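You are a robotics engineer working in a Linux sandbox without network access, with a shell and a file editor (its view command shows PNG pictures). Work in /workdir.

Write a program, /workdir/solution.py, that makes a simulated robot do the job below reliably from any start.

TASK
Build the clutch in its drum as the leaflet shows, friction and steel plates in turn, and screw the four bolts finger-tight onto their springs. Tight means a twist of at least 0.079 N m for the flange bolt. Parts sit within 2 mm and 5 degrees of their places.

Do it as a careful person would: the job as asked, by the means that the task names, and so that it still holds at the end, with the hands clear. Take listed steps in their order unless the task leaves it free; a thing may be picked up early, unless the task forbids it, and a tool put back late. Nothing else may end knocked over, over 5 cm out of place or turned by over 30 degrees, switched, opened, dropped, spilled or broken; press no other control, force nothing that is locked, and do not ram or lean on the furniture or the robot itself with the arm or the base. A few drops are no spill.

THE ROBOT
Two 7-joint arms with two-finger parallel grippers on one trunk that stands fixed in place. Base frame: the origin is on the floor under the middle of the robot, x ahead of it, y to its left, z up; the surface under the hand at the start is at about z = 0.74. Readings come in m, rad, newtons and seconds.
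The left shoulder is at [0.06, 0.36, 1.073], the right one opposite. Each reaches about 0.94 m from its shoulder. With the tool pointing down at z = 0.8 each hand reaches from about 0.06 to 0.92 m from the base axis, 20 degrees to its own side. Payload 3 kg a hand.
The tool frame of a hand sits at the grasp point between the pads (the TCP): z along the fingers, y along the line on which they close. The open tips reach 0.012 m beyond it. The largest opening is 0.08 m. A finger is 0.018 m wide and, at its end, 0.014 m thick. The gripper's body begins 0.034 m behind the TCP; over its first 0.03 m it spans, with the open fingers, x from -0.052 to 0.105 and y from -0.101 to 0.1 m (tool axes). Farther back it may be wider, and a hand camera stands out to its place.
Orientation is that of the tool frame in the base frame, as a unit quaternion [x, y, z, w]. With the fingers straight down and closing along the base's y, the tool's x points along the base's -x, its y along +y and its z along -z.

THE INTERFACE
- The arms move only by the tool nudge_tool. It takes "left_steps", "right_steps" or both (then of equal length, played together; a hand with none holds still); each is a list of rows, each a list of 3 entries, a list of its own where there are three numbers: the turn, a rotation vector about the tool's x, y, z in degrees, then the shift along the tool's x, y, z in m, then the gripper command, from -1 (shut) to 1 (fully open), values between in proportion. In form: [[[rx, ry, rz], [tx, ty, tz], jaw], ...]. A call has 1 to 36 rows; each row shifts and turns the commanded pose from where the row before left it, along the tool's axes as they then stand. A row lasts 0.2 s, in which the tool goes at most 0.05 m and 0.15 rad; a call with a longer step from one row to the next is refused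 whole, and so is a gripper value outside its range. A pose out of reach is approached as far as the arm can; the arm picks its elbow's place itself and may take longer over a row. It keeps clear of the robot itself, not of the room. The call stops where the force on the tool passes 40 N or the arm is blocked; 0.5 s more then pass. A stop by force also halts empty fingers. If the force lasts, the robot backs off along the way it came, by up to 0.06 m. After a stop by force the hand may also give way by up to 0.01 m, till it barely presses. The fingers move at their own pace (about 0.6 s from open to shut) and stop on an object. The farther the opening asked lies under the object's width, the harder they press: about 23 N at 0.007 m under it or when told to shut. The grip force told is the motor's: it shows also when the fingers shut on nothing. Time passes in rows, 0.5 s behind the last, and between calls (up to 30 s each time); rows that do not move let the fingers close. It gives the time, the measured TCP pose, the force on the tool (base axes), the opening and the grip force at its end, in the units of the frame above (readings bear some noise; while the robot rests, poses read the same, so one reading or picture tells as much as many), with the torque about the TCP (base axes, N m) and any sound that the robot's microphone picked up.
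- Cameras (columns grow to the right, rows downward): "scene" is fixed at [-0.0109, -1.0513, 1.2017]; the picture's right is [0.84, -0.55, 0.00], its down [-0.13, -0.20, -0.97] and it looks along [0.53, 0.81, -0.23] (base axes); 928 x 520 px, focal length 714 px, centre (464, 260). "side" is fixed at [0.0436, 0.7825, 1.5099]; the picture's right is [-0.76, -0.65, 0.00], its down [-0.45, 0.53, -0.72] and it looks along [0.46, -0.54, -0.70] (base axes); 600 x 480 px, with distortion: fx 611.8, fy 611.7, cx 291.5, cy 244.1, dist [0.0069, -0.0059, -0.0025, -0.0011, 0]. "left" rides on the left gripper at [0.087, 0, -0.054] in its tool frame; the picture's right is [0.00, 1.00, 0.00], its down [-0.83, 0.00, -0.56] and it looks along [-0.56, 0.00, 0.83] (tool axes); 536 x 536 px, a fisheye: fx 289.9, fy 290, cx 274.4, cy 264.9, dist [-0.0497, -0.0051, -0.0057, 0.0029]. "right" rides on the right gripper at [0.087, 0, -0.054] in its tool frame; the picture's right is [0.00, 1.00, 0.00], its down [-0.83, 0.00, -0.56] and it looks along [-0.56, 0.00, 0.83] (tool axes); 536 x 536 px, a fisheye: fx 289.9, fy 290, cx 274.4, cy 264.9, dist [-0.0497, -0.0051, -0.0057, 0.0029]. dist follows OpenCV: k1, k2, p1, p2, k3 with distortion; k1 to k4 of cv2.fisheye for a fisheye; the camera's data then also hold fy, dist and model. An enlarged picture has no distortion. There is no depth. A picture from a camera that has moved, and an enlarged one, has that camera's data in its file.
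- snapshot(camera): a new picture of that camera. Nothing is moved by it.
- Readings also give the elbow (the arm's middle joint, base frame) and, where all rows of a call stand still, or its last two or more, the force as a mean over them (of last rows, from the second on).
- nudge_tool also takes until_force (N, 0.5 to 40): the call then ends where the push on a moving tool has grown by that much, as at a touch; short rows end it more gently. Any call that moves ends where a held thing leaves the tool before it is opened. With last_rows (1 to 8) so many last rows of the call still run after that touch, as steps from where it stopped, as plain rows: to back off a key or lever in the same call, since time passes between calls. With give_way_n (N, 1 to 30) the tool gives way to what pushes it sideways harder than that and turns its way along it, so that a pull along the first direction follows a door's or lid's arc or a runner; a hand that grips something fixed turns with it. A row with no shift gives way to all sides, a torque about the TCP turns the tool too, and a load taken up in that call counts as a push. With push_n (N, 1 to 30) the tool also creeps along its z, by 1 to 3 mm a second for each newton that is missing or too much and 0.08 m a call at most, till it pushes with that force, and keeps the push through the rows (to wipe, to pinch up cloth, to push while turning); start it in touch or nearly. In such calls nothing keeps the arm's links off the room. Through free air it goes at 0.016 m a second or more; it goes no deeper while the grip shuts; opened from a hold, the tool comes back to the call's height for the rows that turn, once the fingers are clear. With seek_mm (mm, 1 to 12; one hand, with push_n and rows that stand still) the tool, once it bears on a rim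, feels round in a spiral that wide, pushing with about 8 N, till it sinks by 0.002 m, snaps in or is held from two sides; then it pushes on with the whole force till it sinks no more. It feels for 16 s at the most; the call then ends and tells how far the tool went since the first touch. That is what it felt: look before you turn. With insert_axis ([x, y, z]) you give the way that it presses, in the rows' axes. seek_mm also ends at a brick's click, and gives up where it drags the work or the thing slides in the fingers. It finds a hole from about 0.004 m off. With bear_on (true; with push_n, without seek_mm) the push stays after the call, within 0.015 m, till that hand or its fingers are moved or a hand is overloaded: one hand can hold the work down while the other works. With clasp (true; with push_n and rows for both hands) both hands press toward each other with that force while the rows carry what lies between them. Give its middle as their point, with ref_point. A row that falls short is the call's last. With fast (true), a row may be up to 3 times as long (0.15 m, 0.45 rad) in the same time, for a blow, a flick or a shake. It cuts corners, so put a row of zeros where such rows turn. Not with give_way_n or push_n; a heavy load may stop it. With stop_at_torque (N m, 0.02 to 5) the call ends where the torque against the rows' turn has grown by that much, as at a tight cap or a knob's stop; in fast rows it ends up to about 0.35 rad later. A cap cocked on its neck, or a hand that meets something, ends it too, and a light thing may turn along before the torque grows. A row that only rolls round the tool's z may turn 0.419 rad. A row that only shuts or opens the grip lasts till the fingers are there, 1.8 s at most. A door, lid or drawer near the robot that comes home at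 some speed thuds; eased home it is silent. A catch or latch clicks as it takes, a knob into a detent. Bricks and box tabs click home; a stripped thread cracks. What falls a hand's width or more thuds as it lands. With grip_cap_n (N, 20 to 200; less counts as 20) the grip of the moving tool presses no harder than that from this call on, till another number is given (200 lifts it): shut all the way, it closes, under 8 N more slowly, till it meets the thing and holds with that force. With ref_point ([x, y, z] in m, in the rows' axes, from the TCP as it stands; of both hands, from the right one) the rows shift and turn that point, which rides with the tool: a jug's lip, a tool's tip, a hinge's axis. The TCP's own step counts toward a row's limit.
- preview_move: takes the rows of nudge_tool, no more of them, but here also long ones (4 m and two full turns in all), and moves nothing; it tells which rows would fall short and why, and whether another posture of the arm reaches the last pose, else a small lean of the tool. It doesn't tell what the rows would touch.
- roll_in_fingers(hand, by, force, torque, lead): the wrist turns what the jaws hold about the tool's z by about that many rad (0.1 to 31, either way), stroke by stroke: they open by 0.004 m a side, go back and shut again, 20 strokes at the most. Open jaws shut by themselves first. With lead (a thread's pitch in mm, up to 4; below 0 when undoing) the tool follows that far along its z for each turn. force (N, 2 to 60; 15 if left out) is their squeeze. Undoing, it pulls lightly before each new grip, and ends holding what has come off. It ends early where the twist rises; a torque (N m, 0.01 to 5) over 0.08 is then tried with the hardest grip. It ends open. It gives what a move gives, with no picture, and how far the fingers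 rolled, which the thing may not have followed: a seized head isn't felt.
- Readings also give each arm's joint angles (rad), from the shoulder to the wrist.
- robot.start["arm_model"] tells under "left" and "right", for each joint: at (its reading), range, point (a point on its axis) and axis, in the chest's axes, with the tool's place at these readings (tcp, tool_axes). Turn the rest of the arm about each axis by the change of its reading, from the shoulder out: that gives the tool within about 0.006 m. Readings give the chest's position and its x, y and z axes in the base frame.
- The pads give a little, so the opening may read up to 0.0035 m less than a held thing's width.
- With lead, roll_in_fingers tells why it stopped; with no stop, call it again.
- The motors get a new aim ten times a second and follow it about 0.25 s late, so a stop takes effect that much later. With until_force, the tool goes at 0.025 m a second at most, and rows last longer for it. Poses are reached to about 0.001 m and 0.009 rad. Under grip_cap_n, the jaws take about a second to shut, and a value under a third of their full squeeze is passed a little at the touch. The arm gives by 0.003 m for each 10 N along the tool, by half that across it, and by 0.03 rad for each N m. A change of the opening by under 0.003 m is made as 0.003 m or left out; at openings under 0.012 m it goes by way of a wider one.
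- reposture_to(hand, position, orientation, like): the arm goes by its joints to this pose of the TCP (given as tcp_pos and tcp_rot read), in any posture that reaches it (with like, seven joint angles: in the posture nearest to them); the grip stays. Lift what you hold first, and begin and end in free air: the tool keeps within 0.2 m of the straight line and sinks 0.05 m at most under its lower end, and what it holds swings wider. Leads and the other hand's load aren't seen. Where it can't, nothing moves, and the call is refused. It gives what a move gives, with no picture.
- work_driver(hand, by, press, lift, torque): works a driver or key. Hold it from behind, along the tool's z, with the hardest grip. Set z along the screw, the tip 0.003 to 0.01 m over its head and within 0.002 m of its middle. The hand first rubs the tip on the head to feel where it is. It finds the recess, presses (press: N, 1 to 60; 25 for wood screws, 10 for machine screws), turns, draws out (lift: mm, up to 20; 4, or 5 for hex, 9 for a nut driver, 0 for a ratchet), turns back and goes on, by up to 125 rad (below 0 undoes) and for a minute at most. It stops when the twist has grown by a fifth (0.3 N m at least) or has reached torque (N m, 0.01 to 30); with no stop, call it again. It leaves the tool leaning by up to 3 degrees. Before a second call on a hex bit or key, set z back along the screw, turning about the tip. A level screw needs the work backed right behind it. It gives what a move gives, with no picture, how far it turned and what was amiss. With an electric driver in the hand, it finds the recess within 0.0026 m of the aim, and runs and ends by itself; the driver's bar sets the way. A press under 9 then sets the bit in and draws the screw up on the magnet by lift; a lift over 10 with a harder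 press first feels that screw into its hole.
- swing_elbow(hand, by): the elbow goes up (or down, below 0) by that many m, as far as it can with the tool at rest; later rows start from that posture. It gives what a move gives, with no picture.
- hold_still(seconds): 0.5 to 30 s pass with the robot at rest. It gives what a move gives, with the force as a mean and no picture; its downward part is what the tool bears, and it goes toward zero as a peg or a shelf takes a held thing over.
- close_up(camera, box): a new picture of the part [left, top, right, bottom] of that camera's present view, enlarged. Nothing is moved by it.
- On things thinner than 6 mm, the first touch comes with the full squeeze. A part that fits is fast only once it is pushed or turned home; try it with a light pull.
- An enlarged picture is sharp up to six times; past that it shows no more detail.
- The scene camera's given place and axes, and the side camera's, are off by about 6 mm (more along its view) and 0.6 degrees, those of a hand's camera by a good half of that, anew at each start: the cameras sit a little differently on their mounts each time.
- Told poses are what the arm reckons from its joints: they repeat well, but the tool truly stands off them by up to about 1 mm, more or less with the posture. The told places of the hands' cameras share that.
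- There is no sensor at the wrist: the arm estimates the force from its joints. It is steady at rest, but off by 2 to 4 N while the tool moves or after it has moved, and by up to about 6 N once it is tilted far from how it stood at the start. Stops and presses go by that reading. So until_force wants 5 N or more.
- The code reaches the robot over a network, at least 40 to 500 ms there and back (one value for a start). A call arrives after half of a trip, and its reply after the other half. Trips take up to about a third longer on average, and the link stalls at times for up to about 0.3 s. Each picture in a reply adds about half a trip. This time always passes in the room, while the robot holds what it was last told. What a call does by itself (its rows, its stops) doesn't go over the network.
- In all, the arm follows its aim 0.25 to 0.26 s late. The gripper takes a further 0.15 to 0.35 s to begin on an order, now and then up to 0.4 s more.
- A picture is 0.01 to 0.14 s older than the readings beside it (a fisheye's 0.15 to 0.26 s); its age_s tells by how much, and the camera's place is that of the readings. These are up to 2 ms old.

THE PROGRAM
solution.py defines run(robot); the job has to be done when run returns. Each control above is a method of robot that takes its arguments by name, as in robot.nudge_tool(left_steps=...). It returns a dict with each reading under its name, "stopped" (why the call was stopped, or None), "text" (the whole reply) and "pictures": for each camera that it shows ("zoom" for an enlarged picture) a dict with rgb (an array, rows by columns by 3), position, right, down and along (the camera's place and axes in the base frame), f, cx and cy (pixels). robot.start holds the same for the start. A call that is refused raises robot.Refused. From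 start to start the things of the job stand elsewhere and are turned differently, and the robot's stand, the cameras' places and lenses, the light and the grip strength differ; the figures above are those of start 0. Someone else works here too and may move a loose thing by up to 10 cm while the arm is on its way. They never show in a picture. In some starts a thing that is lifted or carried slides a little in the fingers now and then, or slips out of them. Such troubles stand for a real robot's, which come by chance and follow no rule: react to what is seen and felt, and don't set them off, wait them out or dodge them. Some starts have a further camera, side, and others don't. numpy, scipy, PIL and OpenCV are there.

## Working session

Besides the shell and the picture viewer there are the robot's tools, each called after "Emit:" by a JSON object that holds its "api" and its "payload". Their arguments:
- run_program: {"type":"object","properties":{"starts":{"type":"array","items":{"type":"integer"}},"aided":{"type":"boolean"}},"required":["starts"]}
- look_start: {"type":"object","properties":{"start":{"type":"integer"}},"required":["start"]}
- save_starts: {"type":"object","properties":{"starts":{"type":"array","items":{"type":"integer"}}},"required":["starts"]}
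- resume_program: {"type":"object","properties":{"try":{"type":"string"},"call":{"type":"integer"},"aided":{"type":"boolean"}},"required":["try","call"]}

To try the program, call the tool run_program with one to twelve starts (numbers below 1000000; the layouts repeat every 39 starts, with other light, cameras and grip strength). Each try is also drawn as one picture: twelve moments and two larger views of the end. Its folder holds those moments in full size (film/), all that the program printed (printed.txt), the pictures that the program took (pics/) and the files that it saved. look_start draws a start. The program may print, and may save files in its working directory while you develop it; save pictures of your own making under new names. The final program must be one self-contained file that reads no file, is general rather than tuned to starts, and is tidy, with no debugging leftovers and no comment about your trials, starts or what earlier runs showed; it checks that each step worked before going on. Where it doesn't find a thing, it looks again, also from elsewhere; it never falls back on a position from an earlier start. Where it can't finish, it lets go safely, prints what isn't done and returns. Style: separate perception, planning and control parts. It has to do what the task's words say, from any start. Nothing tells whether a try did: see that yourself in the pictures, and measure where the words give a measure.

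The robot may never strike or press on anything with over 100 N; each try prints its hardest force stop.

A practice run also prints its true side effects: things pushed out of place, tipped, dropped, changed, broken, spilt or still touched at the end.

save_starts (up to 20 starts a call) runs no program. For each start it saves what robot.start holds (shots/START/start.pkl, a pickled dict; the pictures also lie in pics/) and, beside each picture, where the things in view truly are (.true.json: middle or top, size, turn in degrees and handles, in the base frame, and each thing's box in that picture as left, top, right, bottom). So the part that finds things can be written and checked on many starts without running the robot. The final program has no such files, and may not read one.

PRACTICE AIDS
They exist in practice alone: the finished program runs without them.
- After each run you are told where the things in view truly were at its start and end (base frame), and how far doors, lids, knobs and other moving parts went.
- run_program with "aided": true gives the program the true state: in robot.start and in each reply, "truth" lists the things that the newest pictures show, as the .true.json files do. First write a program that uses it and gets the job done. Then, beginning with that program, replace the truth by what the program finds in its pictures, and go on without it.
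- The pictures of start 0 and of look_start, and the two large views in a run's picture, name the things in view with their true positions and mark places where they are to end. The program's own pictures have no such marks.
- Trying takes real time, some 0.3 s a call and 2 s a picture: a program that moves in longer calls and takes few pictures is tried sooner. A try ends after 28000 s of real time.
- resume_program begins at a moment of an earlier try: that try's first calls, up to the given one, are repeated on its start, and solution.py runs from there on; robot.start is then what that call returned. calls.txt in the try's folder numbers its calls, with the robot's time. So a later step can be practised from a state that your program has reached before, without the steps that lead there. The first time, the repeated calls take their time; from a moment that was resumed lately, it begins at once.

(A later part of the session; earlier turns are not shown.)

View /tmp/a.png

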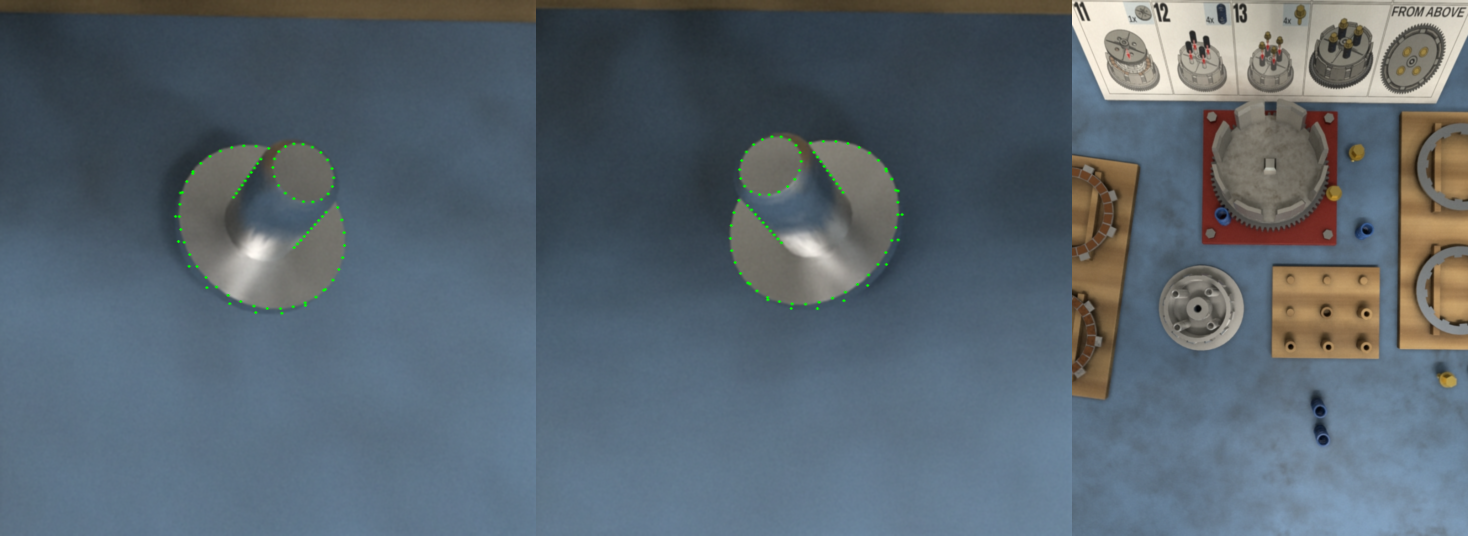

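```bash
cd /workdir && wc -l src/*.py dev/*.py && cat build.sh && cat src/a_geometry.py src/b_shapes.py
```

```text
   110 src/a_geometry.py
   226 src/b_shapes.py
   282 src/c_vision.py
   220 src/d_scene.py
   222 src/e_planning.py
   105 src/f_control.py
   265 src/g_job.py
    10 dev/cal1.py
    50 dev/cal2.py
    15 dev/cal3.py
    10 dev/cal4.py
    38 dev/cal5.py
    74 dev/debug.py
    54 dev/e1.py
    21 dev/e2.py
    47 dev/e2lib.py
    28 dev/e3.py
    24 dev/e4.py
    11 dev/e5.py
     9 dev/e6.py
    18 dev/e7.py
     5 dev/ed.py
     7 dev/g1.py
    28 dev/g2.py
    12 dev/g3.py
    56 dev/g4.py
    18 dev/lay.py
    31 dev/pfit.py
     8 dev/r1.py
    14 dev/s1.py
    26 dev/s2.py
    12 dev/show.py
    25 dev/tools.py
    77 dev/vis0.py
    27 dev/x1.py
    21 dev/x2.py
    29 dev/x3.py
    58 dev/xlib.py
  2293 total
#!/bin/bash
# usage: build.sh [extra dev files]
cd /workdir; cat src/[a-y]_*.py "$@" > solution.py; python -m py_compile solution.py && wc -l solution.py
"""Builds a multi-plate clutch in its drum and screws down its four spring bolts.

Parts of this file: geometry, shapes, perception, planning, control and the job itself.
Lengths are in mm and angles in degrees, except in calls to the robot. A pose is a 4 x 4 matrix.
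"""
import collections
import copy
import functools
import itertools

import cv2
import numpy as np
from scipy.spatial import ConvexHull
from scipy.spatial.transform import Rotation

# ======================================================================================
# Geometry
# ======================================================================================

X, Y, Z = np.eye(3)
inverse = np.linalg.inv
length = np.linalg.norm


def unit(vectors):
    return vectors / (length(vectors, axis=-1, keepdims=True) + 1e-12)


def shift(vector):
    pose = np.eye(4)
    pose[:3, 3] = vector
    return pose


def turn(rotation_vector):
    pose = np.eye(4)
    pose[:3, :3] = cv2.Rodrigues(np.radians(np.asarray(rotation_vector, float)))[0]
    return pose


def rotation_of(pose):
    return Rotation.from_matrix(pose[:3, :3]).as_rotvec(degrees=True)


def place(pose):
    return pose[:3, 3]


def axis(pose):
    return pose[:3, 2]


def carry(pose, points):
    return np.asarray(points, float) @ pose[:3, :3].T + pose[:3, 3]


def bearing(vector):
    return np.degrees(np.arctan2(vector[1], vector[0]))


def heading(pose):
    """The turn about z that is left of a pose when its lean is taken out."""
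    return np.degrees(np.arctan2(pose[1, 0] - pose[0, 1], pose[0, 0] + pose[1, 1]))


def angle_between(a, b):
    return np.degrees(np.arctan2(length(np.cross(a, b)), np.dot(a, b)))


def lean(pose):
    return angle_between(axis(pose), Z)


def swing(a, b):
    """The shortest turn that takes direction a to direction b."""
    return turn(unit(np.cross(a, b)) * angle_between(a, b))


def wrap(angle, period=360.0):
    return (angle + period / 2) % period - period / 2


def polar(radius, angle, height=0.0):
    radius, angle, height = np.broadcast_arrays(radius, np.radians(angle), height)
    return np.stack([radius * np.cos(angle), radius * np.sin(angle), height], axis=-1)


def span(first, last, step):
    """Numbers from first to last that lie at most `step` apart."""
    return np.linspace(first, last, int(np.ceil(abs(last - first) / step)) + 1)


def spread(reach, step):
    return np.arange(-(reach // step), reach // step + 1) * step


def grid(step, *reaches):
    return np.stack(np.meshgrid(*[spread(reach, step) for reach in reaches]), axis=-1).reshape(-1, len(reaches))


def raised(pose, height):
    return shift(height * Z) @ pose


def spun(pose, period, step):
    """The pose turned about its own axis in steps, all through one period."""
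    return [pose @ turn(angle * Z) for angle in np.arange(0, max(period, step), step)]


DOWN = turn(180 * Y)


# ======================================================================================
# Shapes: what the parts and the hand look like.
# Edges are rows of a point and its tangent; tubes are (x, y, inner r, outer r, foot, top).
# ======================================================================================

def line(a, b, count):
    a, b = np.asarray(a, float), np.asarray(b, float)
    along = ((np.arange(count) + 0.5) / count * 0.9 + 0.05)[:, None]
    return np.c_[a + (b - a) * along, np.tile(unit(b - a), (count, 1))]


def polyline(corners, count):
    return np.vstack([line(a, b, count) for a, b in zip(corners, corners[1:])])


def arc(radius, height, count, first=0.0, last=360.0, centre=(0, 0, 0)):
    angles = first + (last - first) * (np.arange(count) + 0.5) / count
    return np.c_[polar(radius, angles, height) + centre, polar(1.0, angles + 90)]


def around(count, *edges, first=0.0):
    pairs = np.vstack(edges).reshape(-1, 3)
    return np.vstack([carry(turn((first + 360 * k / count) * Z), pairs) for k in range(count)]).reshape(-1, 6)


def mirrored(*edges):
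    edges = np.vstack(edges)
    return np.vstack([edges, edges * [1, -1, 1, 1, -1, 1]])


def flanks(barrel, eye):
    """The two lines in which an upright cylinder shows against its background."""
    x, y, radius, foot, top = barrel
    to_eye = eye[:2] - (x, y)
    half = np.degrees(np.arccos(min(1.0, radius / (length(to_eye) + 1e-9))))
    rims = polar(radius, bearing(to_eye) + np.array([-half, half])) + (x, y, 0)
    return np.vstack([line(rim + foot * Z, rim + top * Z, int(np.clip(top - foot, 2, 10))) for rim in rims])


def hidden_by_tubes(tubes, points, eye, skin=0.3):
    sight = eye - points
    rise = np.where(abs(sight[:, 2]) < 1e-6, 1e-6, sight[:, 2])
    hidden = np.zeros(len(points), bool)
    for x, y, inner, outer, foot, top in tubes:
        enter, leave = np.sort(np.clip([(foot + skin - points[:, 2]) / rise, (top - skin - points[:, 2]) / rise], 0, 1), 0)
        start, way = points[:, :2] - (x, y), sight[:, :2]
        nearest = np.clip(-(start * way).sum(1) / ((way * way).sum(1) + 1e-9), enter, leave)
        near, first, last = (length(start + way * t[:, None], axis=1) for t in (nearest, enter, leave))
        hidden |= (leave > enter) & (near < outer - skin) & (np.maximum(first, last) > inner + skin)
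    return hidden


def hidden_by_boxes(boxes, points, eye):
    sight = eye - points + 1e-9
    hidden = np.zeros(len(points), bool)
    for low, high in boxes:
        a, b = (low - points) / sight, (high - points) / sight
        hidden |= np.minimum(a, b).max(1).clip(0, None) < np.maximum(a, b).min(1).clip(None, 1)
    return hidden


def tube_skin(x, y, inner, outer, foot, top, step=0.9):
    hoops = [(radius, height) for radius in span(inner, outer, step) for height in (foot, top)]
    hoops += [(outer, height) for height in span(foot, top, step)]
    return np.vstack([polar(radius, span(0, 360, 57 * step / (radius + 0.1)), height)
                      for radius, height in hoops]) + (x, y, 0)


def box_skin(low, high, step=0.9):
    sides = [span(a, b, step) for a, b in zip(low, high)]
    faces = [np.meshgrid(*[side[[0, -1]] if side is flat else side for side in sides]) for flat in sides]
    return np.vstack([np.stack(face, axis=-1).reshape(-1, 3) for face in faces])


class Shape:
    """A rigid thing, with z as its axis and z = 0 at its foot. It looks alike every `period` degrees.

    Its tubes hide what lies behind them, its barrels show as two flanks, and its skin is what a hand can hit.
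    """

    def __init__(self, name, period, edges, tubes=(), barrels=(), bumps=(), resting_leans=()):
        self.name, self.period, self.resting_leans = name, period, resting_leans
        self.tubes, self.barrels = tubes, barrels
        self.fixed_edges = np.vstack(edges)
        self.skin = np.vstack([tube_skin(*tube) for tube in tubes] + list(bumps))
        self.hull = self.skin[ConvexHull(self.skin).vertices]
        self.radius, self.height = length(self.hull[:, :2], axis=1).max(), self.hull[:, 2].max()
        self.small = self.radius < 20

    def edges(self, eye):
        """The edges that can be seen from the eye, which is given in the part's own frame."""
        edges = np.vstack([self.fixed_edges] + [flanks(barrel, eye) for barrel in self.barrels])
        return edges[~hidden_by_tubes(self.tubes, edges[:, :3], eye)]


class Coil(Shape):
    """A spring. It is known by the outline of its blue patch, as its turns give too many like edges."""

    def __init__(self, name, radius, wire, height):
        rims = [arc(radius, level, 40) for level in (1.4 * wire, height - 1.4 * wire)]
        super().__init__(name, 0, rims, [(0, 0, radius - wire, radius + wire, 0, height)],
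                         [(0, 0, radius + 0.85 * wire, 2 * wire, height - 2 * wire)], resting_leans=(90,))
        self.wire = wire

    def edges(self, eye):
        points, tangents = self.fixed_edges[:, :3], self.fixed_edges[:, 3:]
        sight, outward = eye - points, unit(points * (1, 1, 0))
        endward = np.sign(points[:, 2:] - self.height / 2) * Z
        across = unit(np.cross(tangents, sight))
        across *= np.sign((across * (outward + endward)).sum(1, keepdims=True))
        on_outline = ((sight * outward).sum(1) > 0) != ((sight * endward).sum(1) > 0)
        return np.vstack([np.c_[points + self.wire * across, tangents][on_outline], flanks(self.barrels[0], eye)])


POSTS = polar(27.0, 45 + 90 * np.arange(4))
BASE_HALF, BASE_TOP, DRUM_FLOOR, DRUM_TOP = 84.0, 8.0, 34.0, 65.3

DRUM = Shape("drum", 90, [
    around(8, mirrored(
        polyline([polar(63.07, 22.5, DRUM_TOP), (62.3, 8.76, DRUM_TOP), (57.84, 8.76, DRUM_TOP),
                  polar(58.47, 22.5, DRUM_TOP)], 4),
        line((62.6, 6.76, DRUM_FLOOR), (62.6, 6.76, 61.5), 6),
        line((56.02, 6.76, DRUM_FLOOR), (56.02, 6.76, 61.5), 6),
        line((56.02, 6.76, 61.5), polar(56.4, 22.5, 61.5), 3))),
    around(4, line((7.0, -7.0, 46.4), (7.0, 7.0, 46.4), 4), line((5.05, -5.05, 49.4), (5.05, 5.05, 49.4), 4),
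           line((BASE_HALF, -BASE_HALF, BASE_TOP), (BASE_HALF, BASE_HALF, BASE_TOP), 20))],
    [(0, 0, 57, 61, 8, 64), (0, 0, 0, 70, 8, 24), (0, 0, 0, 61, 8, 33), (0, 0, 0, 7, 8, 47)],
    bumps=[tube_skin(0, 0, 57, 63, 8, DRUM_TOP), tube_skin(0, 0, 69, 72, 8, 24),
           box_skin((-BASE_HALF, -BASE_HALF, 0), (BASE_HALF, BASE_HALF, BASE_TOP))]
    + [tube_skin(x, y, 0, 6.2, 8, 12.8) for x in (-72.8, 72.8) for y in (-72.8, 72.8)])

HUB = Shape("hub", 90, [
    arc(53.8, 4.4, 60), arc(34.83, 26.3, 48), arc(13.06, 24.0, 20), arc(4.25, 24.0, 12),
    around(12, arc(39.9, 26.3, 2, -6, 6)),
    around(12, line((42.7, -5, 23), (42.7, 5, 23), 2), line((42.7, -5, 4.4), (42.7, 5, 4.4), 2),
           line((40.74, -2.6, 26.3), (40.74, 2.6, 26.3), 1),
           mirrored(line((42.7, 5, 4.4), (42.7, 5, 23), 3), line((42.7, 5, 23), (40.74, 2.6, 26.3), 1)), first=15),
    around(4, arc(3.69, 47.1, 12, centre=POSTS[0]), arc(2.87, 46.3, 12, centre=POSTS[0]))],
    [(0, 0, 0, 53.8, 0, 4.4), (0, 0, 34.83, 39.9, 0, 26.3), (0, 0, 4, 13.76, 0, 24)]
    + [(x, y, 4, 5.2, 0, 47.1) for x, y, _ in POSTS],
    [(0, 0, 13.76, 4, 24)] + [(x, y, 5.2, 20, 47) for x, y, _ in POSTS])

FRICTION = Shape("friction plate", 45, [
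    around(24, arc(44.54, 3, 2, -5.5, 5.5), arc(54.2, 3, 2, -5.5, 5.5),
           mirrored(line(polar(44.54, 6.63, 3), polar(54.2, 6.63, 3), 2))),
    around(8, line((61.7, -6.06, 2.8), (61.7, 6.06, 2.8), 7), mirrored(line((55, 6.06, 2.8), (61.7, 6.06, 2.8), 5)))],
    [(0, 0, 44.3, 54.3, 0, 3)],
    bumps=[carry(way, box_skin((54, -6, 0), (61.7, 6, 3))) for way in spun(np.eye(4), 360, 45)])

STEEL = Shape("steel plate", 30, [
    arc(54, 2, 84),
    around(12, arc(43.63, 2, 4, 9, 21), line((40.75, -4.66, 2), (40.75, 4.66, 2), 4),
           mirrored(line((40.75, 4.66, 2), (43.35, 4.66, 2), 2)))],
    [(0, 0, 43.6, 54, 0, 2)])

COVER = Shape("pressure plate", 90, [
    arc(54, 9.5, 60), arc(54, 0, 60), around(4, arc(5.54, 9.5, 16, centre=POSTS[0])),
    arc(10.65, 22.4, 24), arc(4.49, 22.4, 16)],
    [(0, 0, 0, 54, 0, 9.5), (0, 0, 0, 11.43, 0, 22.4)], [(0, 0, 11.43, 9.5, 22.4)])

PIN = Shape("lifter pin", 0, [arc(8.98, 9.1, 40), arc(8.98, 7, 20), arc(3, 25.9, 20), arc(3.35, 0, 10)],
            [(0, 0, 0, 3.97, 0, 24), (0, 0, 0, 9, 7, 9.1), (0, 0, 0, 3, 0, 26)],
            [(0, 0, 3.97, 9.1, 24), (0, 0, 3.97, 1, 7)], resting_leans=(52, 108))

BOLT = Shape("bolt", 60, [
    arc(9.48, 19.85, 36), arc(9.4, 18.1, 36), arc(2.9, 0.8, 10),
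    around(6, line((6, -3.46, 27.85), (6, 3.46, 27.85), 5), line((6, 3.46, 20), (6, 3.46, 27.8), 3))],
    [(0, 0, 0, 2.95, 0, 20), (0, 0, 0, 9.5, 18.1, 19.85), (0, 0, 0, 6.2, 18.1, 27.85)], [(0, 0, 2.95, 1, 18)],
    resting_leans=(70,))

SPRING = Coil("spring", 7.22, 1.0, 26.0)

RIM = Shape("rim of a large part", 0, [arc(54, 0, 60)], bumps=[tube_skin(0, 0, 53, 54, -1, 0)])

BOARD_TOP, RAIL_TOP = 8.0, 16.0
RAILS = Shape("rails", 180, [around(2, mirrored(
    line((0, 24, 0), (56, 24, 0), 14), line((0, 32, 0), (56, 32, 0), 14), line((56, 24, 0), (56, 32, 0), 3)))],
    bumps=[box_skin((-56, y - 4, -8), (56, y + 4, 0)) for y in (-28, 28)])

PEGS = ([(x, y, 3.0, 6.7, BOARD_TOP, 28.0) for x, y in ((-40, -45), (-40, 0), (-40, 45), (0, -45))]
        + [(x, y, 0.0, 4.7, BOARD_TOP, 15.3) for x, y in ((40, -45), (40, 0), (40, 45), (0, 45))]
        + [(0, 0, 4.4, 6.9, BOARD_TOP, 17.0)])
PEGBOARD = Shape("pegboard", 360, [
    around(2, polyline([(57.5, -67.5, BOARD_TOP), (57.5, 67.5, BOARD_TOP), (-57.5, 67.5, BOARD_TOP)], 16)),
    *[arc(radius, top, 8, centre=(x, y, 0)) for x, y, *radii, _, top in PEGS for radius in radii if radius]],
    PEGS, bumps=[box_skin((-57.5, -67.5, 0), (57.5, 67.5, BOARD_TOP))])

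LEAFLET = Shape("leaflet", 360, [mirrored(polyline([(0, 110, 3), (0, 210, 3), (20, 210, 37.6)], 25))],
                bumps=[carry(shift(3 * Z) @ turn(30 * Y), box_skin((0, -210, 0), (3, 210, 300))),
                       box_skin((150, -210, 263), (260, 210, 264))])

FINGER_LINES = np.array([
    [8.78, -14.22, 9.23, 8.86, -14.24, -5.36], [8.83, -9.32, 10.0, 8.9, -9.3, -5.1],
    [8.81, -14.9, -4.63, 10.29, -24.35, -21.08], [10.37, -25.09, -21.32, 10.37, -25.12, -29.98],
    [9.15, -7.9, -5.82, -7.31, -7.91, -5.76], [9.01, -7.42, -5.12, 10.22, -16.73, -21.16],
    [10.39, -11.46, -23.15, 10.33, -11.4, -30.48], [7.52, -11.95, 10.98, 6.71, -3.02, 11.28],
    [-9.05, -6.48, -5.22, -8.85, -1.49, -5.19], [8.97, -6.01, -5.44, 8.92, -1.01, -5.39],
    [10.83, -14.08, -22.78, 9.58, -11.59, -22.49]])
TIP = 12.2
CAMERA_MOUNT = shift((86.7, 0, -53.8)) @ turn(-34.215 * Y) @ turn(90 * Z)


HAND_SKIN = np.vstack([box_skin(low, high, step) for low, high, step in [
    ((-25, -104, -60), (25, 104, -32), 5.5), ((-35, -107, -112), (35, 104, -60), 9), ((-55, -16, -88), (-26, 16, -44), 5.5),
    ((-48, -104, -160), (48, 92, -108), 12), ((-55, -55, -270), (55, 55, -160), 20)]]
    + [carry(CAMERA_MOUNT, box_skin((-16, -16, -34), (16, 16, 0), 5.5))])


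def finger_edges(gap):
    return mirrored(*[line(ends[:3] - gap / 2 * Y, ends[3:] - gap / 2 * Y, 8) for ends in FINGER_LINES])


def hand_boxes(gap):
    """The fingers and the palm as boxes (low corner, high corner) in the tool frame."""
    half = gap / 2
    finger = [((-9, half, -5), (9, half + 14.3, TIP)), ((-10, half + 2, -13), (10, half + 20, -5)),
              ((-10.6, half + 6, -34), (10.6, half + 25.2, -13))]
    boxes = [np.sort(np.array(box) * (1, side, 1), axis=0) for box in finger for side in (1, -1)]
    return boxes + [np.array([(-32, -101, -100), (32, 101, -34)], float)]


@functools.cache
def finger_skin(gap):
    return np.vstack([box_skin(*box, 2.5 if box[1, 2] > 0 else 4.0) for box in hand_boxes(gap)[:-1]])
```

```bash
cd /workdir && cat src/c_vision.py
```

```text
# ======================================================================================
# Perception: fitting shapes to the edges in enlarged pictures of the hand cameras
# ======================================================================================

DIRECTIONS = 12


def disc(radius):
    size = 2 * max(1, round(radius)) + 1
    return cv2.getStructuringElement(cv2.MORPH_ELLIPSE, (size, size))


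def contours(mask):
    return cv2.findContours(mask, cv2.RETR_EXTERNAL, cv2.CHAIN_APPROX_SIMPLE)[0]


def filled(mask, closing):
    """The mask without specks, narrow gaps and holes."""
    mask = cv2.morphologyEx(cv2.morphologyEx(np.uint8(mask), cv2.MORPH_OPEN, disc(1)), cv2.MORPH_CLOSE, disc(closing))
    return cv2.drawContours(mask, contours(mask), -1, 1, -1)


class Thing:
    """A shape at a pose. Support is the share of its edges that the pictures bore out; seat is its place in the drum."""

    def __init__(self, shape, pose, support=0.0, seat=None):
        self.shape, self.pose, self.support, self.seat = shape, pose, support, seat

    @property
    def middle(self):
        return carry(self.pose, self.shape.height / 2 * Z)

    def outline(self, margin=0.0):
        """Points round the thing, `margin` away from it."""
        corners = carry(self.pose, self.shape.hull)
        return corners + margin * unit(corners - self.middle)


class View:
    """An enlarged picture together with the pose and opening of the hand that took it."""

    def __init__(self, picture, tool, mount, gap, table_colour):
        self.rgb = picture["rgb"]
        self.image = cv2.GaussianBlur(self.rgb.astype(np.float32), (0, 0), 0.8)
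        self.focal, self.centre = picture["f"], np.array([picture["cx"], picture["cy"]]) - 0.5
        self.size = np.array(self.image.shape[1::-1])
        self.tool, self.camera, self.gap = tool, tool @ mount, gap
        self.table_colour, self.distances, self.blue_view = table_colour, None, None

    def chroma(self):
        """How much redder and how much bluer than the table each pixel is, as log ratios to green."""
        logs = np.log((cv2.GaussianBlur(self.image, (0, 0), 0.8) + 6) / (self.table_colour + 6))
        return logs[..., 0] - logs[..., 1], logs[..., 2] - logs[..., 1]

    def colours(self):
        red, blue = self.chroma()
        yellow = (red > 0.12) & (blue < -0.1 - 1.7 * red)
        return {"blue": (blue > 0.15) & (blue - red > 0.25), "yellow": yellow, "red": (red > 0.75) & (blue > -0.55),
                "brown": (red > 0.45) & (blue < -0.45) & ~yellow, "wood": (red > 0.27) & (blue < -0.1 - 0.7 * red) & ~yellow}

    def showing(self, shape, point):
        """The view in which that shape is fitted: for a spring, the filled patches of its blue."""
        if shape is not SPRING:
            return self
        if self.blue_view is None:
            patches = filled(self.chroma()[1] > 0.11, 2 * self.scale(point))
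            self.blue_view = copy.copy(self)
            self.blue_view.image = cv2.GaussianBlur(np.float32(np.dstack([100 * patches] * 3)), (0, 0), 1.5)
            self.blue_view.distances, self.blue_view.blue_view = None, self.blue_view
        return self.blue_view

    def project(self, points):
        seen = (points - place(self.camera)) @ self.camera[:3, :3]
        return seen[..., :2] / np.maximum(seen[..., 2:], 1.0) * self.focal + self.centre

    def point_at(self, pixels, level):
        """Where the lines of sight through the pixels meet that level."""
        rays = ((pixels - self.centre) / self.focal) @ self.camera[:3, :2].T + axis(self.camera)
        return place(self.camera) + rays * (level - self.camera[2, 3]) / rays[..., 2:]

    def scale(self, point):
        """Pixels to the mm at that point."""
        return self.focal / max(20.0, (point - place(self.camera)) @ axis(self.camera))

    def scale_at(self, level):
        return self.scale(self.point_at(self.size / 2, level))

    def within(self, pixels, border=3):
        return ((pixels > border) & (pixels < self.size - 1 - border)).all(-1)

    def normals(self, points, tangents):
        along = unit(self.project(points + 0.1 * tangents) - self.project(points))
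        return np.c_[-along[:, 1], along[:, 0]]

    def clear(self, points, others=()):
        """Which points neither the hand nor one of the other things hides."""
        to_tool = inverse(self.tool)
        hidden = hidden_by_boxes(hand_boxes(self.gap), carry(to_tool, points), place(to_tool @ self.camera))
        for other in others:
            back = inverse(other.pose)
            hidden |= hidden_by_tubes(other.shape.tubes, carry(back, points), place(back @ self.camera))
        return ~hidden

    def edges_of(self, shape, pose, others=()):
        edges = shape.edges(place(inverse(pose) @ self.camera))
        points, tangents = carry(pose, edges[:, :3]), edges[:, 3:] @ pose[:3, :3].T
        clear = self.clear(points, others)
        return points[clear], tangents[clear]

    def edge_distances(self):
        """For each edge direction, every pixel's distance to the nearest edge of about that direction."""
        if self.distances is None:
            smooth = cv2.GaussianBlur(np.sqrt(self.image + 4), (0, 0), 1.0)
            fine = np.stack([cv2.Sobel(smooth, cv2.CV_32F, *order) * 100 for order in ((1, 0), (0, 1))])
            broad = np.stack([cv2.GaussianBlur(slope, (0, 0), 3.0) for slope in fine])
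            strongest = (fine * fine).sum(0).argmax(2)[None, ..., None]
            fine, broad = (np.take_along_axis(slopes, strongest, 3)[..., 0] for slopes in (fine, broad))
            grain, (dx, dy) = max(4.0, np.percentile(length(fine - broad, axis=0), 35)), fine
            found = cv2.Canny(dx.astype(np.int16), dy.astype(np.int16), 2.5 * grain, 4 * grain, L2gradient=True) > 0
            found &= length(fine, axis=0) - length(broad, axis=0) > 1.6 * grain
            direction = np.degrees(np.arctan2(dy, dx))
            self.distances = np.stack([
                cv2.distanceTransform(np.uint8(~(found & (abs(wrap(direction - 180 * k / DIRECTIONS, 180)) < 18))),
                                      cv2.DIST_L2, 3).clip(0, 255).round().astype(np.uint8) for k in range(DIRECTIONS)])
        return self.distances

    def likeness(self, points, tangents, offsets, tolerance):
        """For each offset, the sum over the shifted edge points of how near to a like edge they lie (0 to 1)."""
        normals = self.normals(points, tangents)
        bins = np.round(np.arctan2(normals[:, 1], normals[:, 0]) / np.pi * DIRECTIONS).astype(int) % DIRECTIONS
        start = ((points - place(self.camera)) @ self.camera[:3, :3]).astype(np.float32)
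        moves = (offsets @ self.camera[:3, :3]).astype(np.float32)
        zoom = np.float32(self.focal) / np.maximum(moves[:, None, 2] + start[:, 2], 1)
        columns, rows = (((moves[:, None, k] + start[:, k]) * zoom + np.float32(self.centre[k] + 0.5)).astype(np.int32)
                         for k in (0, 1))
        inside = (columns > 0) & (columns < self.size[0]) & (rows > 0) & (rows < self.size[1])
        distance = self.edge_distances().ravel()[((bins * self.size[1] + rows) * self.size[0] + columns) * inside]
        worth = np.clip(1 - np.arange(256, dtype=np.float32) / tolerance, 0, 1)
        return (worth[distance] * inside).sum(1)

    def edge_offsets(self, points, tangents, reach):
        """Along each edge point's normal: the offset to the picture's edge, the normal, and whether there is one."""
        pixels, normals = self.project(points), self.normals(points, tangents)
        steps = np.arange(-np.ceil(reach) - 1, np.ceil(reach) + 1.01, 0.5)
        profile = 0
        for aside in (-1.5, 0, 1.5):
            at = (pixels + aside * normals[:, ::-1] * (1, -1))[:, None] + normals[:, None] * steps[:, None]
            profile += cv2.remap(self.image, at.astype(np.float32), None, cv2.INTER_CUBIC,
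                                 borderMode=cv2.BORDER_REPLICATE) / 3
        slope = length(profile[:, 2:] - profile[:, :-2], axis=2)
        before, here, after, steps = slope[:, :-2], slope[:, 1:-1], slope[:, 2:], steps[2:-2]
        merit = ((here >= after) & (here > before)) * here / (here + 12) * np.exp(-(steps / reach) ** 2)
        best = np.arange(len(points)), merit.argmax(1)
        bend = np.minimum(before[best] - 2 * here[best] + after[best], -1e-6)
        offsets = steps[best[1]] + 0.25 * (before[best] - after[best]) / bend
        found = (merit[best] > 0) & (here[best] > 2.0) & self.within(pixels)
        return np.where(found, offsets, 0.0), normals, found


def pull_of_edges(view, points, tangents, frame, reach):
    """Normal equations for the small move (shift, turn) of `frame` that brings the points onto the edges."""
    if len(points) == 0:
        return np.zeros((6, 6)), np.zeros(6)
    offsets, normals, found = view.edge_offsets(points, tangents, reach)
    pixels = view.project(points)
    ways = [np.tile(way, (len(points), 1)) for way in frame[:3, :3].T]
    ways += [np.radians(np.cross(way, points - place(frame))) for way in ways]
    slopes = np.stack([((view.project(points + 0.01 * way) - pixels) * normals).sum(1) / 0.01 for way in ways], 1)
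    weights = found / (1 + (offsets / (0.3 * reach)) ** 2) ** 2 / (0.5 * reach) ** 2
    return slopes.T @ (slopes * weights[:, None]), slopes.T @ (weights * offsets)


def settle_pose(start, slack, pulls, reaches):
    """Gauss-Newton steps from a pose that is trusted to within slack (three shifts, three turns)."""
    pose, trust = start, np.diag(1 / np.square(np.asarray(slack, float)))
    for reach in reaches:
        strayed = inverse(start) @ pose
        matrix, vector = trust.copy(), -trust @ np.r_[place(strayed), rotation_of(strayed)]
        for more_matrix, more_vector in pulls(pose, reach):
            matrix, vector = matrix + more_matrix, vector + more_vector
        step = np.linalg.solve(matrix, vector)
        pose = pose @ shift(step[:3]) @ turn(step[3:])
    return pose


def support_of(shape, pose, views, others=()):
    borne, total = 0.0, 0
    for view in views:
        points, tangents = view.edges_of(shape, pose, others)
        shown = view.within(view.project(points))
        tolerance = max(3.0, 0.6 * view.scale(place(pose)))
        borne += view.likeness(points[shown], tangents[shown], np.zeros((1, 3)), tolerance)[0]
        total += max(shown.sum(), len(points) / 2, 12)
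    return borne / total


def refine(shape, pose, views, slack, others=(), reach=1.5):
    """The thing whose edges best fit the views, from a pose that is good to about `reach`."""
    def pulls(at, share):
        return [pull_of_edges(view, *view.edges_of(shape, at, others), at, max(2.0, share * reach * view.scale(place(at))))
                for view in views]

    pose = settle_pose(pose, slack, pulls, (1.2, 1, 0.8, 0.6, 0.5, 0.35, 0.25, 0.2, 0.2))
    return Thing(shape, pose, support_of(shape, pose, views, others))


def locate(shape, guesses, offsets, step, views, slack, others=(), tries=4):
    """The best fit among the guessed poses, each shifted by all the offsets, which lie `step` apart."""
    views, merits = [view.showing(shape, place(guesses[0])) for view in views], []
    for guess in guesses:
        borne, total = 0.0, 12
        for view in views:
            points, tangents = view.edges_of(shape, guess, others)
            some = np.random.default_rng(0).permutation(len(points))[:120]
            tolerance = max(3.0, 1.5 * step * view.scale(place(guess)))
            borne, total = borne + view.likeness(points[some], tangents[some], offsets, tolerance), total + len(some)
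        merits.append(borne / total)
    merits, fits = np.array(merits), []
    for _ in range(tries):
        which, where = np.unravel_index(merits.argmax(), merits.shape)
        merits[which, length(offsets - offsets[where], axis=1) < 2.1 * step] = -1
        fits.append(refine(shape, shift(offsets[where]) @ guesses[which], views, slack, others, step))
    return max(fits, key=lambda fit: fit.support)


def find_mount(views):
    """Where the camera sits on the hand, from views of the fingers that were made with the nominal mount."""
    def fingers(view, error):
        edges, frame = finger_edges(view.gap), view.tool @ error
        return carry(frame, edges[:, :3]), edges[:, 3:] @ frame[:3, :3].T

    def merit(error, offsets, tolerance):
        return sum(view.likeness(*fingers(view, error), offsets @ view.tool[:3, :3].T, tolerance) for view in views)

    def pulls(error, reach):
        return [pull_of_edges(view, *fingers(view, error), view.tool @ error, reach) for view in views]

    offsets = grid(1.0, 9, 9, 9) * (1, 1, 2) @ CAMERA_MOUNT[:3, :3].T
    merits, fits = merit(np.eye(4), offsets, 10.0), []
    for _ in range(4):
        best = offsets[merits.argmax()]
        merits[length(offsets - best, axis=1) < 2.5] = -1
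        fits.append(settle_pose(shift(best), (5, 5, 5, 0.5, 0.5, 0.5), pulls, (10, 8, 6, 5, 4, 3, 3, 2, 2, 2)))
    error = max(fits, key=lambda fit: merit(fit, np.zeros((1, 3)), 3.0)[0])
    shown = sum(view.within(view.project(fingers(view, error)[0])).sum() for view in views)
    return inverse(error) @ CAMERA_MOUNT, merit(error, np.zeros((1, 3)), 3.0)[0] / max(shown, 1)


def find_twist(thing, views):
    """By how much the camera is turned about the upright, from how a large thing seems to shift between two views."""
    first, second = (locate(thing.shape, [thing.pose], grid(1.5, 5, 5, 6), 1.5, [view], (5, 5, 5, 5, 5, 5)) for view in views)
    base = place(views[1].camera) - place(views[0].camera)
    twist = np.degrees(np.cross(base, second.middle - first.middle)[2] / (base @ base))
    return twist if min(first.support, second.support) > 0.45 and abs(twist) < 2 else 0.0


def overhead(tiles, low, high, level, scale=2.2):
    """Joins views from one place into a view straight down on the rectangle from corner low to corner high."""
    eye = place(tiles[0].camera)
    camera = shift(eye) @ DOWN @ turn(-90 * Z)
    size = tuple(int(side) for side in scale * np.subtract(high, low)[::-1])
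    focal, centre = scale * (eye[2] - level), scale * (high - eye[:2])[::-1]
    rays = inverse([[focal, 0, centre[0] - 0.5], [0, focal, centre[1] - 0.5], [0, 0, 1]])
    total = 0
    for tile in tiles:
        lens = np.array([[tile.focal, 0, tile.centre[0]], [0, tile.focal, tile.centre[1]], [0, 0, 1]])
        weight = np.outer(np.hanning(tile.size[1]), np.hanning(tile.size[0])).astype(np.float32)[..., None] ** 2
        total += cv2.warpPerspective(np.dstack([tile.rgb * weight, weight]),
                                     lens @ tile.camera[:3, :3].T @ camera[:3, :3] @ rays, size,
                                     flags=cv2.INTER_LINEAR | cv2.WARP_INVERSE_MAP)
    picture = {"rgb": total[..., :3] / (total[..., 3:] + 1e-20), "f": focal, "cx": centre[0], "cy": centre[1]}
    return View(picture, tiles[0].tool, inverse(tiles[0].tool) @ camera, tiles[0].gap, tiles[0].table_colour)


def table_colour_in(view):
    """The table is the bluer half of a survey view."""
    pixels = view.image[::4, ::4].reshape(-1, 3)
    blueness = (pixels[:, 2] + 6) / (pixels[:, 0] + 6)
    return np.median(pixels[blueness > np.median(blueness)], axis=0)
```

```bash
cd /workdir && cat src/d_scene.py
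```

```text
# ======================================================================================
# Perception: what lies where on the table
# ======================================================================================

LEVEL_SLACK = (10, 10, 1.5, 0.3, 0.3, 10)
FREE_SLACK = (5, 5, 5, 8, 8, 8)


def neighbours(things, point):
    """The things that may hide something at that point."""
    return [thing for thing in things if thing.shape.tubes and length(thing.middle - point) < thing.shape.radius + 45]


def blobs(mask, closing, opening, least_area):
    """The convex outlines of the large patches in a mask."""
    mask = cv2.morphologyEx(filled(mask, closing), cv2.MORPH_OPEN, disc(opening))
    return [hull[:, 0] for hull in map(cv2.convexHull, contours(mask)) if cv2.contourArea(hull) > least_area]


def peaks(merit, least, spacing, most):
    merit, found = merit.astype(np.float32), []
    while len(found) < most and merit.max() > least:
        found.append(np.array(cv2.minMaxLoc(merit)[3]))
        cv2.circle(merit, found[-1].tolist(), round(spacing), 0, -1)
    return found


def silhouettes(view, things, margin):
    mask = np.zeros(view.size[::-1], np.uint8)
    for thing in things:
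        skin = thing.shape.skin
        skin = skin[skin[:, 2] > BOARD_TOP] if thing.shape in (DRUM, PEGBOARD) else skin
        pixels = view.project(carry(thing.pose, skin))
        mask[tuple(pixels[view.within(pixels, 0)].round().astype(int).T[::-1])] = 1
    return cv2.dilate(mask, disc(margin)) > 0


def attitudes(shape, leans, step):
    """Turns that stand a shape upright or lean it by the given angles, all the way round."""
    upright = spun(np.eye(4), shape.period, 12 if shape.small else 4)
    return upright + [way @ turn(angle * Y) @ turn(shape.period / 2 * Z)
                      for angle in leans for way in spun(np.eye(4), 360, step)]


def centred(shape, attitude, middle):
    return shift(middle) @ attitude @ shift(-shape.height / 2 * Z)


def find_drum(views, level):
    found = []
    for view in views:
        scale = view.scale_at(level)
        for hull in blobs(cv2.dilate(filled(view.colours["red"], 1), disc(20 * scale)), 1, 1, (160 * scale) ** 2):
            middle, _, angle = cv2.minAreaRect(np.float32(view.point_at(hull, level + BASE_TOP)[:, :2]))
            guesses = [shift((*middle, level)) @ turn((wrap(angle, 90) + more) * Z) for more in spread(4, 2)]
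            found.append(locate(DRUM, guesses, grid(2, 14, 14, 0), 2, [view], (10, 10, 10, 0.001, 0.001, 5), tries=2))
    return max(found, key=lambda drum: drum.support, default=None)


def find_leaflet(views, drum):
    guesses = [shift(place(drum.pose) + 150 * X) @ turn(angle * Z) for angle in spread(6, 1)]
    return locate(LEAFLET, guesses, grid(3, 66, 180, 0), 3, views, (10, 10, 0.1, 0.1, 0.1, 2), [drum])


def find_boards(views, level):
    """The outlines of all wooden boards, and the pegboard if it is among them."""
    outlines, pegboards = [], []
    for view in views:
        scale = view.scale_at(level)
        for hull in blobs(view.colours["wood"], 7 * scale, 7 * scale, (50 * scale) ** 2):
            outlines.append(view.point_at(hull, level + BOARD_TOP))
            middle, sides, angle = cv2.minAreaRect(np.float32(outlines[-1][:, :2]))
            if 95 < min(sides) and max(sides) < 160:
                guesses = spun(shift((*middle, level)) @ turn(angle * Z), 360, 90)
                pegboards.append(locate(PEGBOARD, guesses, grid(1.5, 9, 9, 0), 1.5, [view], LEVEL_SLACK))
    return outlines, sorted(pegboards, key=lambda board: board.support)[-1:]


def find_rails(views, middle, level, others):
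    guesses = spun(shift((*middle[:2], level + RAIL_TOP)), 180, 3)
    return locate(RAILS, guesses, grid(1.5, 9, 9, 0), 1.5, views, LEVEL_SLACK, others)


def share_of_colour(view, colour, points):
    pixels = view.project(points)
    pixels = pixels[view.within(pixels)].round().astype(int)
    return view.colours[colour][pixels[:, 1], pixels[:, 0]].sum() / max(len(pixels), 1)


def is_lined(ring, view, others=()):
    """Whether the face of a ring shows the brown lining of a friction plate."""
    face = carry(ring, polar(49, np.arange(0, 360, 2.3), 2))
    return share_of_colour(view, "brown", face[view.clear(face, others)]) > 0.4


def find_large_parts(view, shapes, level, leans):
    """All large parts have a rim of the same size: rims are looked for first, then what is inside each."""
    corners = view.point_at(np.array([(0, 0), view.size]), level)
    offsets = grid(2.5, *(abs(corners[1] - corners[0])[:2] / 2 - 30), 0)
    rims = [shift(corners.mean(0) + height * Z) for height in (4, 18)]
    rims += [shift(corners.mean(0) + (6 + 54 * np.sin(np.radians(lean(way)))) * Z) @ way for way in attitudes(RIM, leans, 20)[1:]]
    merits = np.array([view.likeness(*view.edges_of(RIM, rim), offsets, 3 * view.scale_at(level)) for rim in rims])
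    which, merits, found = merits.argmax(0), merits.max(0) / len(RIM.fixed_edges), []
    while merits.max() > 0.45 and len(found) < 8:
        at = merits.argmax()
        merits[length(offsets - offsets[at], axis=1) < 25] = 0
        rim = refine(RIM, shift(offsets[at]) @ rims[which[at]], [view], (5, 5, 5, 2, 2, 1), reach=2).pose
        shifts = grid(2, 2, 2, 6) @ np.array([X, Y, 2.5 * unit(place(view.camera) - place(rim))])
        fits = [locate(shape, spun(rim @ shift(-shape.tubes[0][5] * Z), shape.period, 4), shifts, 2, [view], FREE_SLACK, tries=3)
                for shape in shapes if (shape is FRICTION) == is_lined(rim, view)]
        found += sorted(fits, key=lambda fit: fit.support)[-1:]
    return [thing for thing in found if thing.support > 0.35]


def find_small_parts(view, shapes, ground, known):
    """Springs and bolts are looked for at patches of their colours, pins and bolts at unexplained corners."""
    def fit(shape, pixel):
        guesses = []
        for attitude in attitudes(shape, shape.resting_leans, 30):
            rise = shape.height / 2 * attitude[2, 2] - carry(attitude, shape.hull)[:, 2].min()
            floor = ground.height_at(view.point_at(pixel, ground.level + rise))
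            guesses.append(centred(shape, attitude, view.point_at(pixel, floor + rise)))
        return locate(shape, guesses, grid(1.3, 9, 9, 0), 1.3, [view], (3, 3, 3, 4, 4, 8),
                      neighbours(known, place(guesses[0])), tries=3)

    def plausible(thing):
        core = carry(thing.pose, thing.shape.skin[::10])
        wooden, yellow = (share_of_colour(view, colour, core) for colour in ("wood", "yellow"))
        coloured = {SPRING: True, PIN: wooden + yellow < 0.4, BOLT: yellow > 0.03}[thing.shape]
        return coloured and thing.support > 0.28 and view.within(view.project(thing.outline(8))).all()

    scale, found = view.scale_at(ground.level), []
    for shape, colour in ((SPRING, "blue"), (BOLT, "yellow")):
        if shape in shapes:
            free = ~silhouettes(view, [thing for thing in known if thing.shape in (shape, LEAFLET)], 3 * scale)
            density = cv2.GaussianBlur(np.float32(view.colours[colour] & free), (0, 0), 6 * scale)
            found += [fit(shape, pixel) for pixel in peaks(density, 0.1, 19 * scale, 6)]
    corners = np.sqrt(cv2.cornerMinEigenVal(np.sqrt(view.image.mean(2) + 4), round(4 * scale)).clip(0))
    density = cv2.GaussianBlur(corners * ~silhouettes(view, known + found, 5 * scale), (0, 0), 5 * scale)
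    for pixel in peaks(density, 1.8 * np.median(corners), 20 * scale, 4):
        found += [fit(shape, pixel) for shape in (PIN, BOLT) if shape in shapes]
    return [thing for thing in found if plausible(thing)]


def recognise(thing, views, others):
    """A thing's exact pose from close views: about as it was thought to lie, or else in any attitude."""
    shape = thing.shape
    near = grid(1.5, 8, 8, 9) if shape.small else grid(2, 6, 6, 8)
    fit = locate(shape, spun(thing.pose, shape.period, 12 if shape.small else 3), near, 1.5, views, FREE_SLACK, others)
    if fit.support > (0.7 if shape.small else 0.55):
        return fit
    if shape.small:
        ways, step = attitudes(shape, np.arange(18, 91 if shape is SPRING else 181, 18), 18), 1.8
    else:
        ways, step = [way @ shift(-place(fit.pose)) @ fit.pose for way in map(turn, grid(6, 12, 12, 0))], 2.5
    guesses = [centred(shape, way, thing.middle) for way in ways]
    other = locate(shape, guesses, grid(step, 11, 11, 15), step, views, FREE_SLACK, others, tries=8)
    other = locate(shape, spun(other.pose, shape.period, 4), np.zeros((1, 3)), 1.0, views, FREE_SLACK, others)
    return max(fit, other, key=lambda found: found.support)


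def recognise_held(shape, hold, view):
    """A thing between the fingers, where it may have slid along the pads or turned on them."""
    spins = spun(hold, shape.period, 12) if shape is BOLT else [hold]
    rolls = (0, -5, 5) if shape in (FRICTION, STEEL) else (0,)
    guesses = [view.tool @ turn((roll, pitch, 0)) @ spin for spin in spins for roll in rolls for pitch in spread(9, 3)]
    return locate(shape, guesses, grid(1, 5, 1, 8) @ view.tool[:3, :3].T, 1, [view], FREE_SLACK)


class Relief:
    """The height of whatever stands on the table, in cells of 1 mm."""

    CORNER, CELLS = np.array([100, -800]), (1200, 1800)
    MARGINS = (0, 1, 2, 3, 5, 8)

    def __init__(self, level, boards, things):
        self.level, heights = level, np.full(self.CELLS, level, np.float32)
        for board in boards:
            cv2.fillConvexPoly(heights, np.int32((board[:, :2] - self.CORNER)[:, ::-1]), level + BOARD_TOP)
        for thing in things:
            skin = carry(thing.pose, thing.shape.skin)
            np.maximum.at(heights.ravel(), self.cells(skin), skin[:, 2].astype(np.float32))
        self.layers = [(cv2.dilate(heights, disc(margin)) if margin else heights).ravel() for margin in self.MARGINS]

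    def cells(self, points):
        cells = (points[..., :2] - self.CORNER).astype(int)
        return np.ravel_multi_index((cells[..., 0], cells[..., 1]), self.CELLS, mode="clip")

    def height_at(self, point):
        return np.percentile(self.layers[0][self.cells(point + grid(2, 6, 6, 0))], 35)

    def depth(self, points, layer=-1):
        """How far the points have to rise to be clear of everything, by one of the margins."""
        return (self.layers[layer][self.cells(points)] - points[..., 2]).max(-1)

    def clearance(self, points):
        """The widest of the margins that the points keep to all sides; -1 if they hit something."""
        cells, kept = self.cells(points), -1
        for margin, layer in zip(self.MARGINS, self.layers):
            if (layer[cells] > points[:, 2]).any():
                break
            kept = margin
        return kept


class Scene:
    """What is known of the table: its fixtures, the loose parts, and the parts that are built in."""

    def __init__(self):
        self.level, self.drum, self.leaflet = 740.0, None, None
        self.boards, self.pegboards, self.rails, self.loose, self.built = [], [], [], [], []

    def things(self, but=None):
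        things = [self.drum, self.leaflet] + self.pegboards + self.rails + self.built + self.loose
        return [thing for thing in things if thing and thing is not but]

    def relief(self, but=None):
        return Relief(self.level, self.boards, self.things(but))
```

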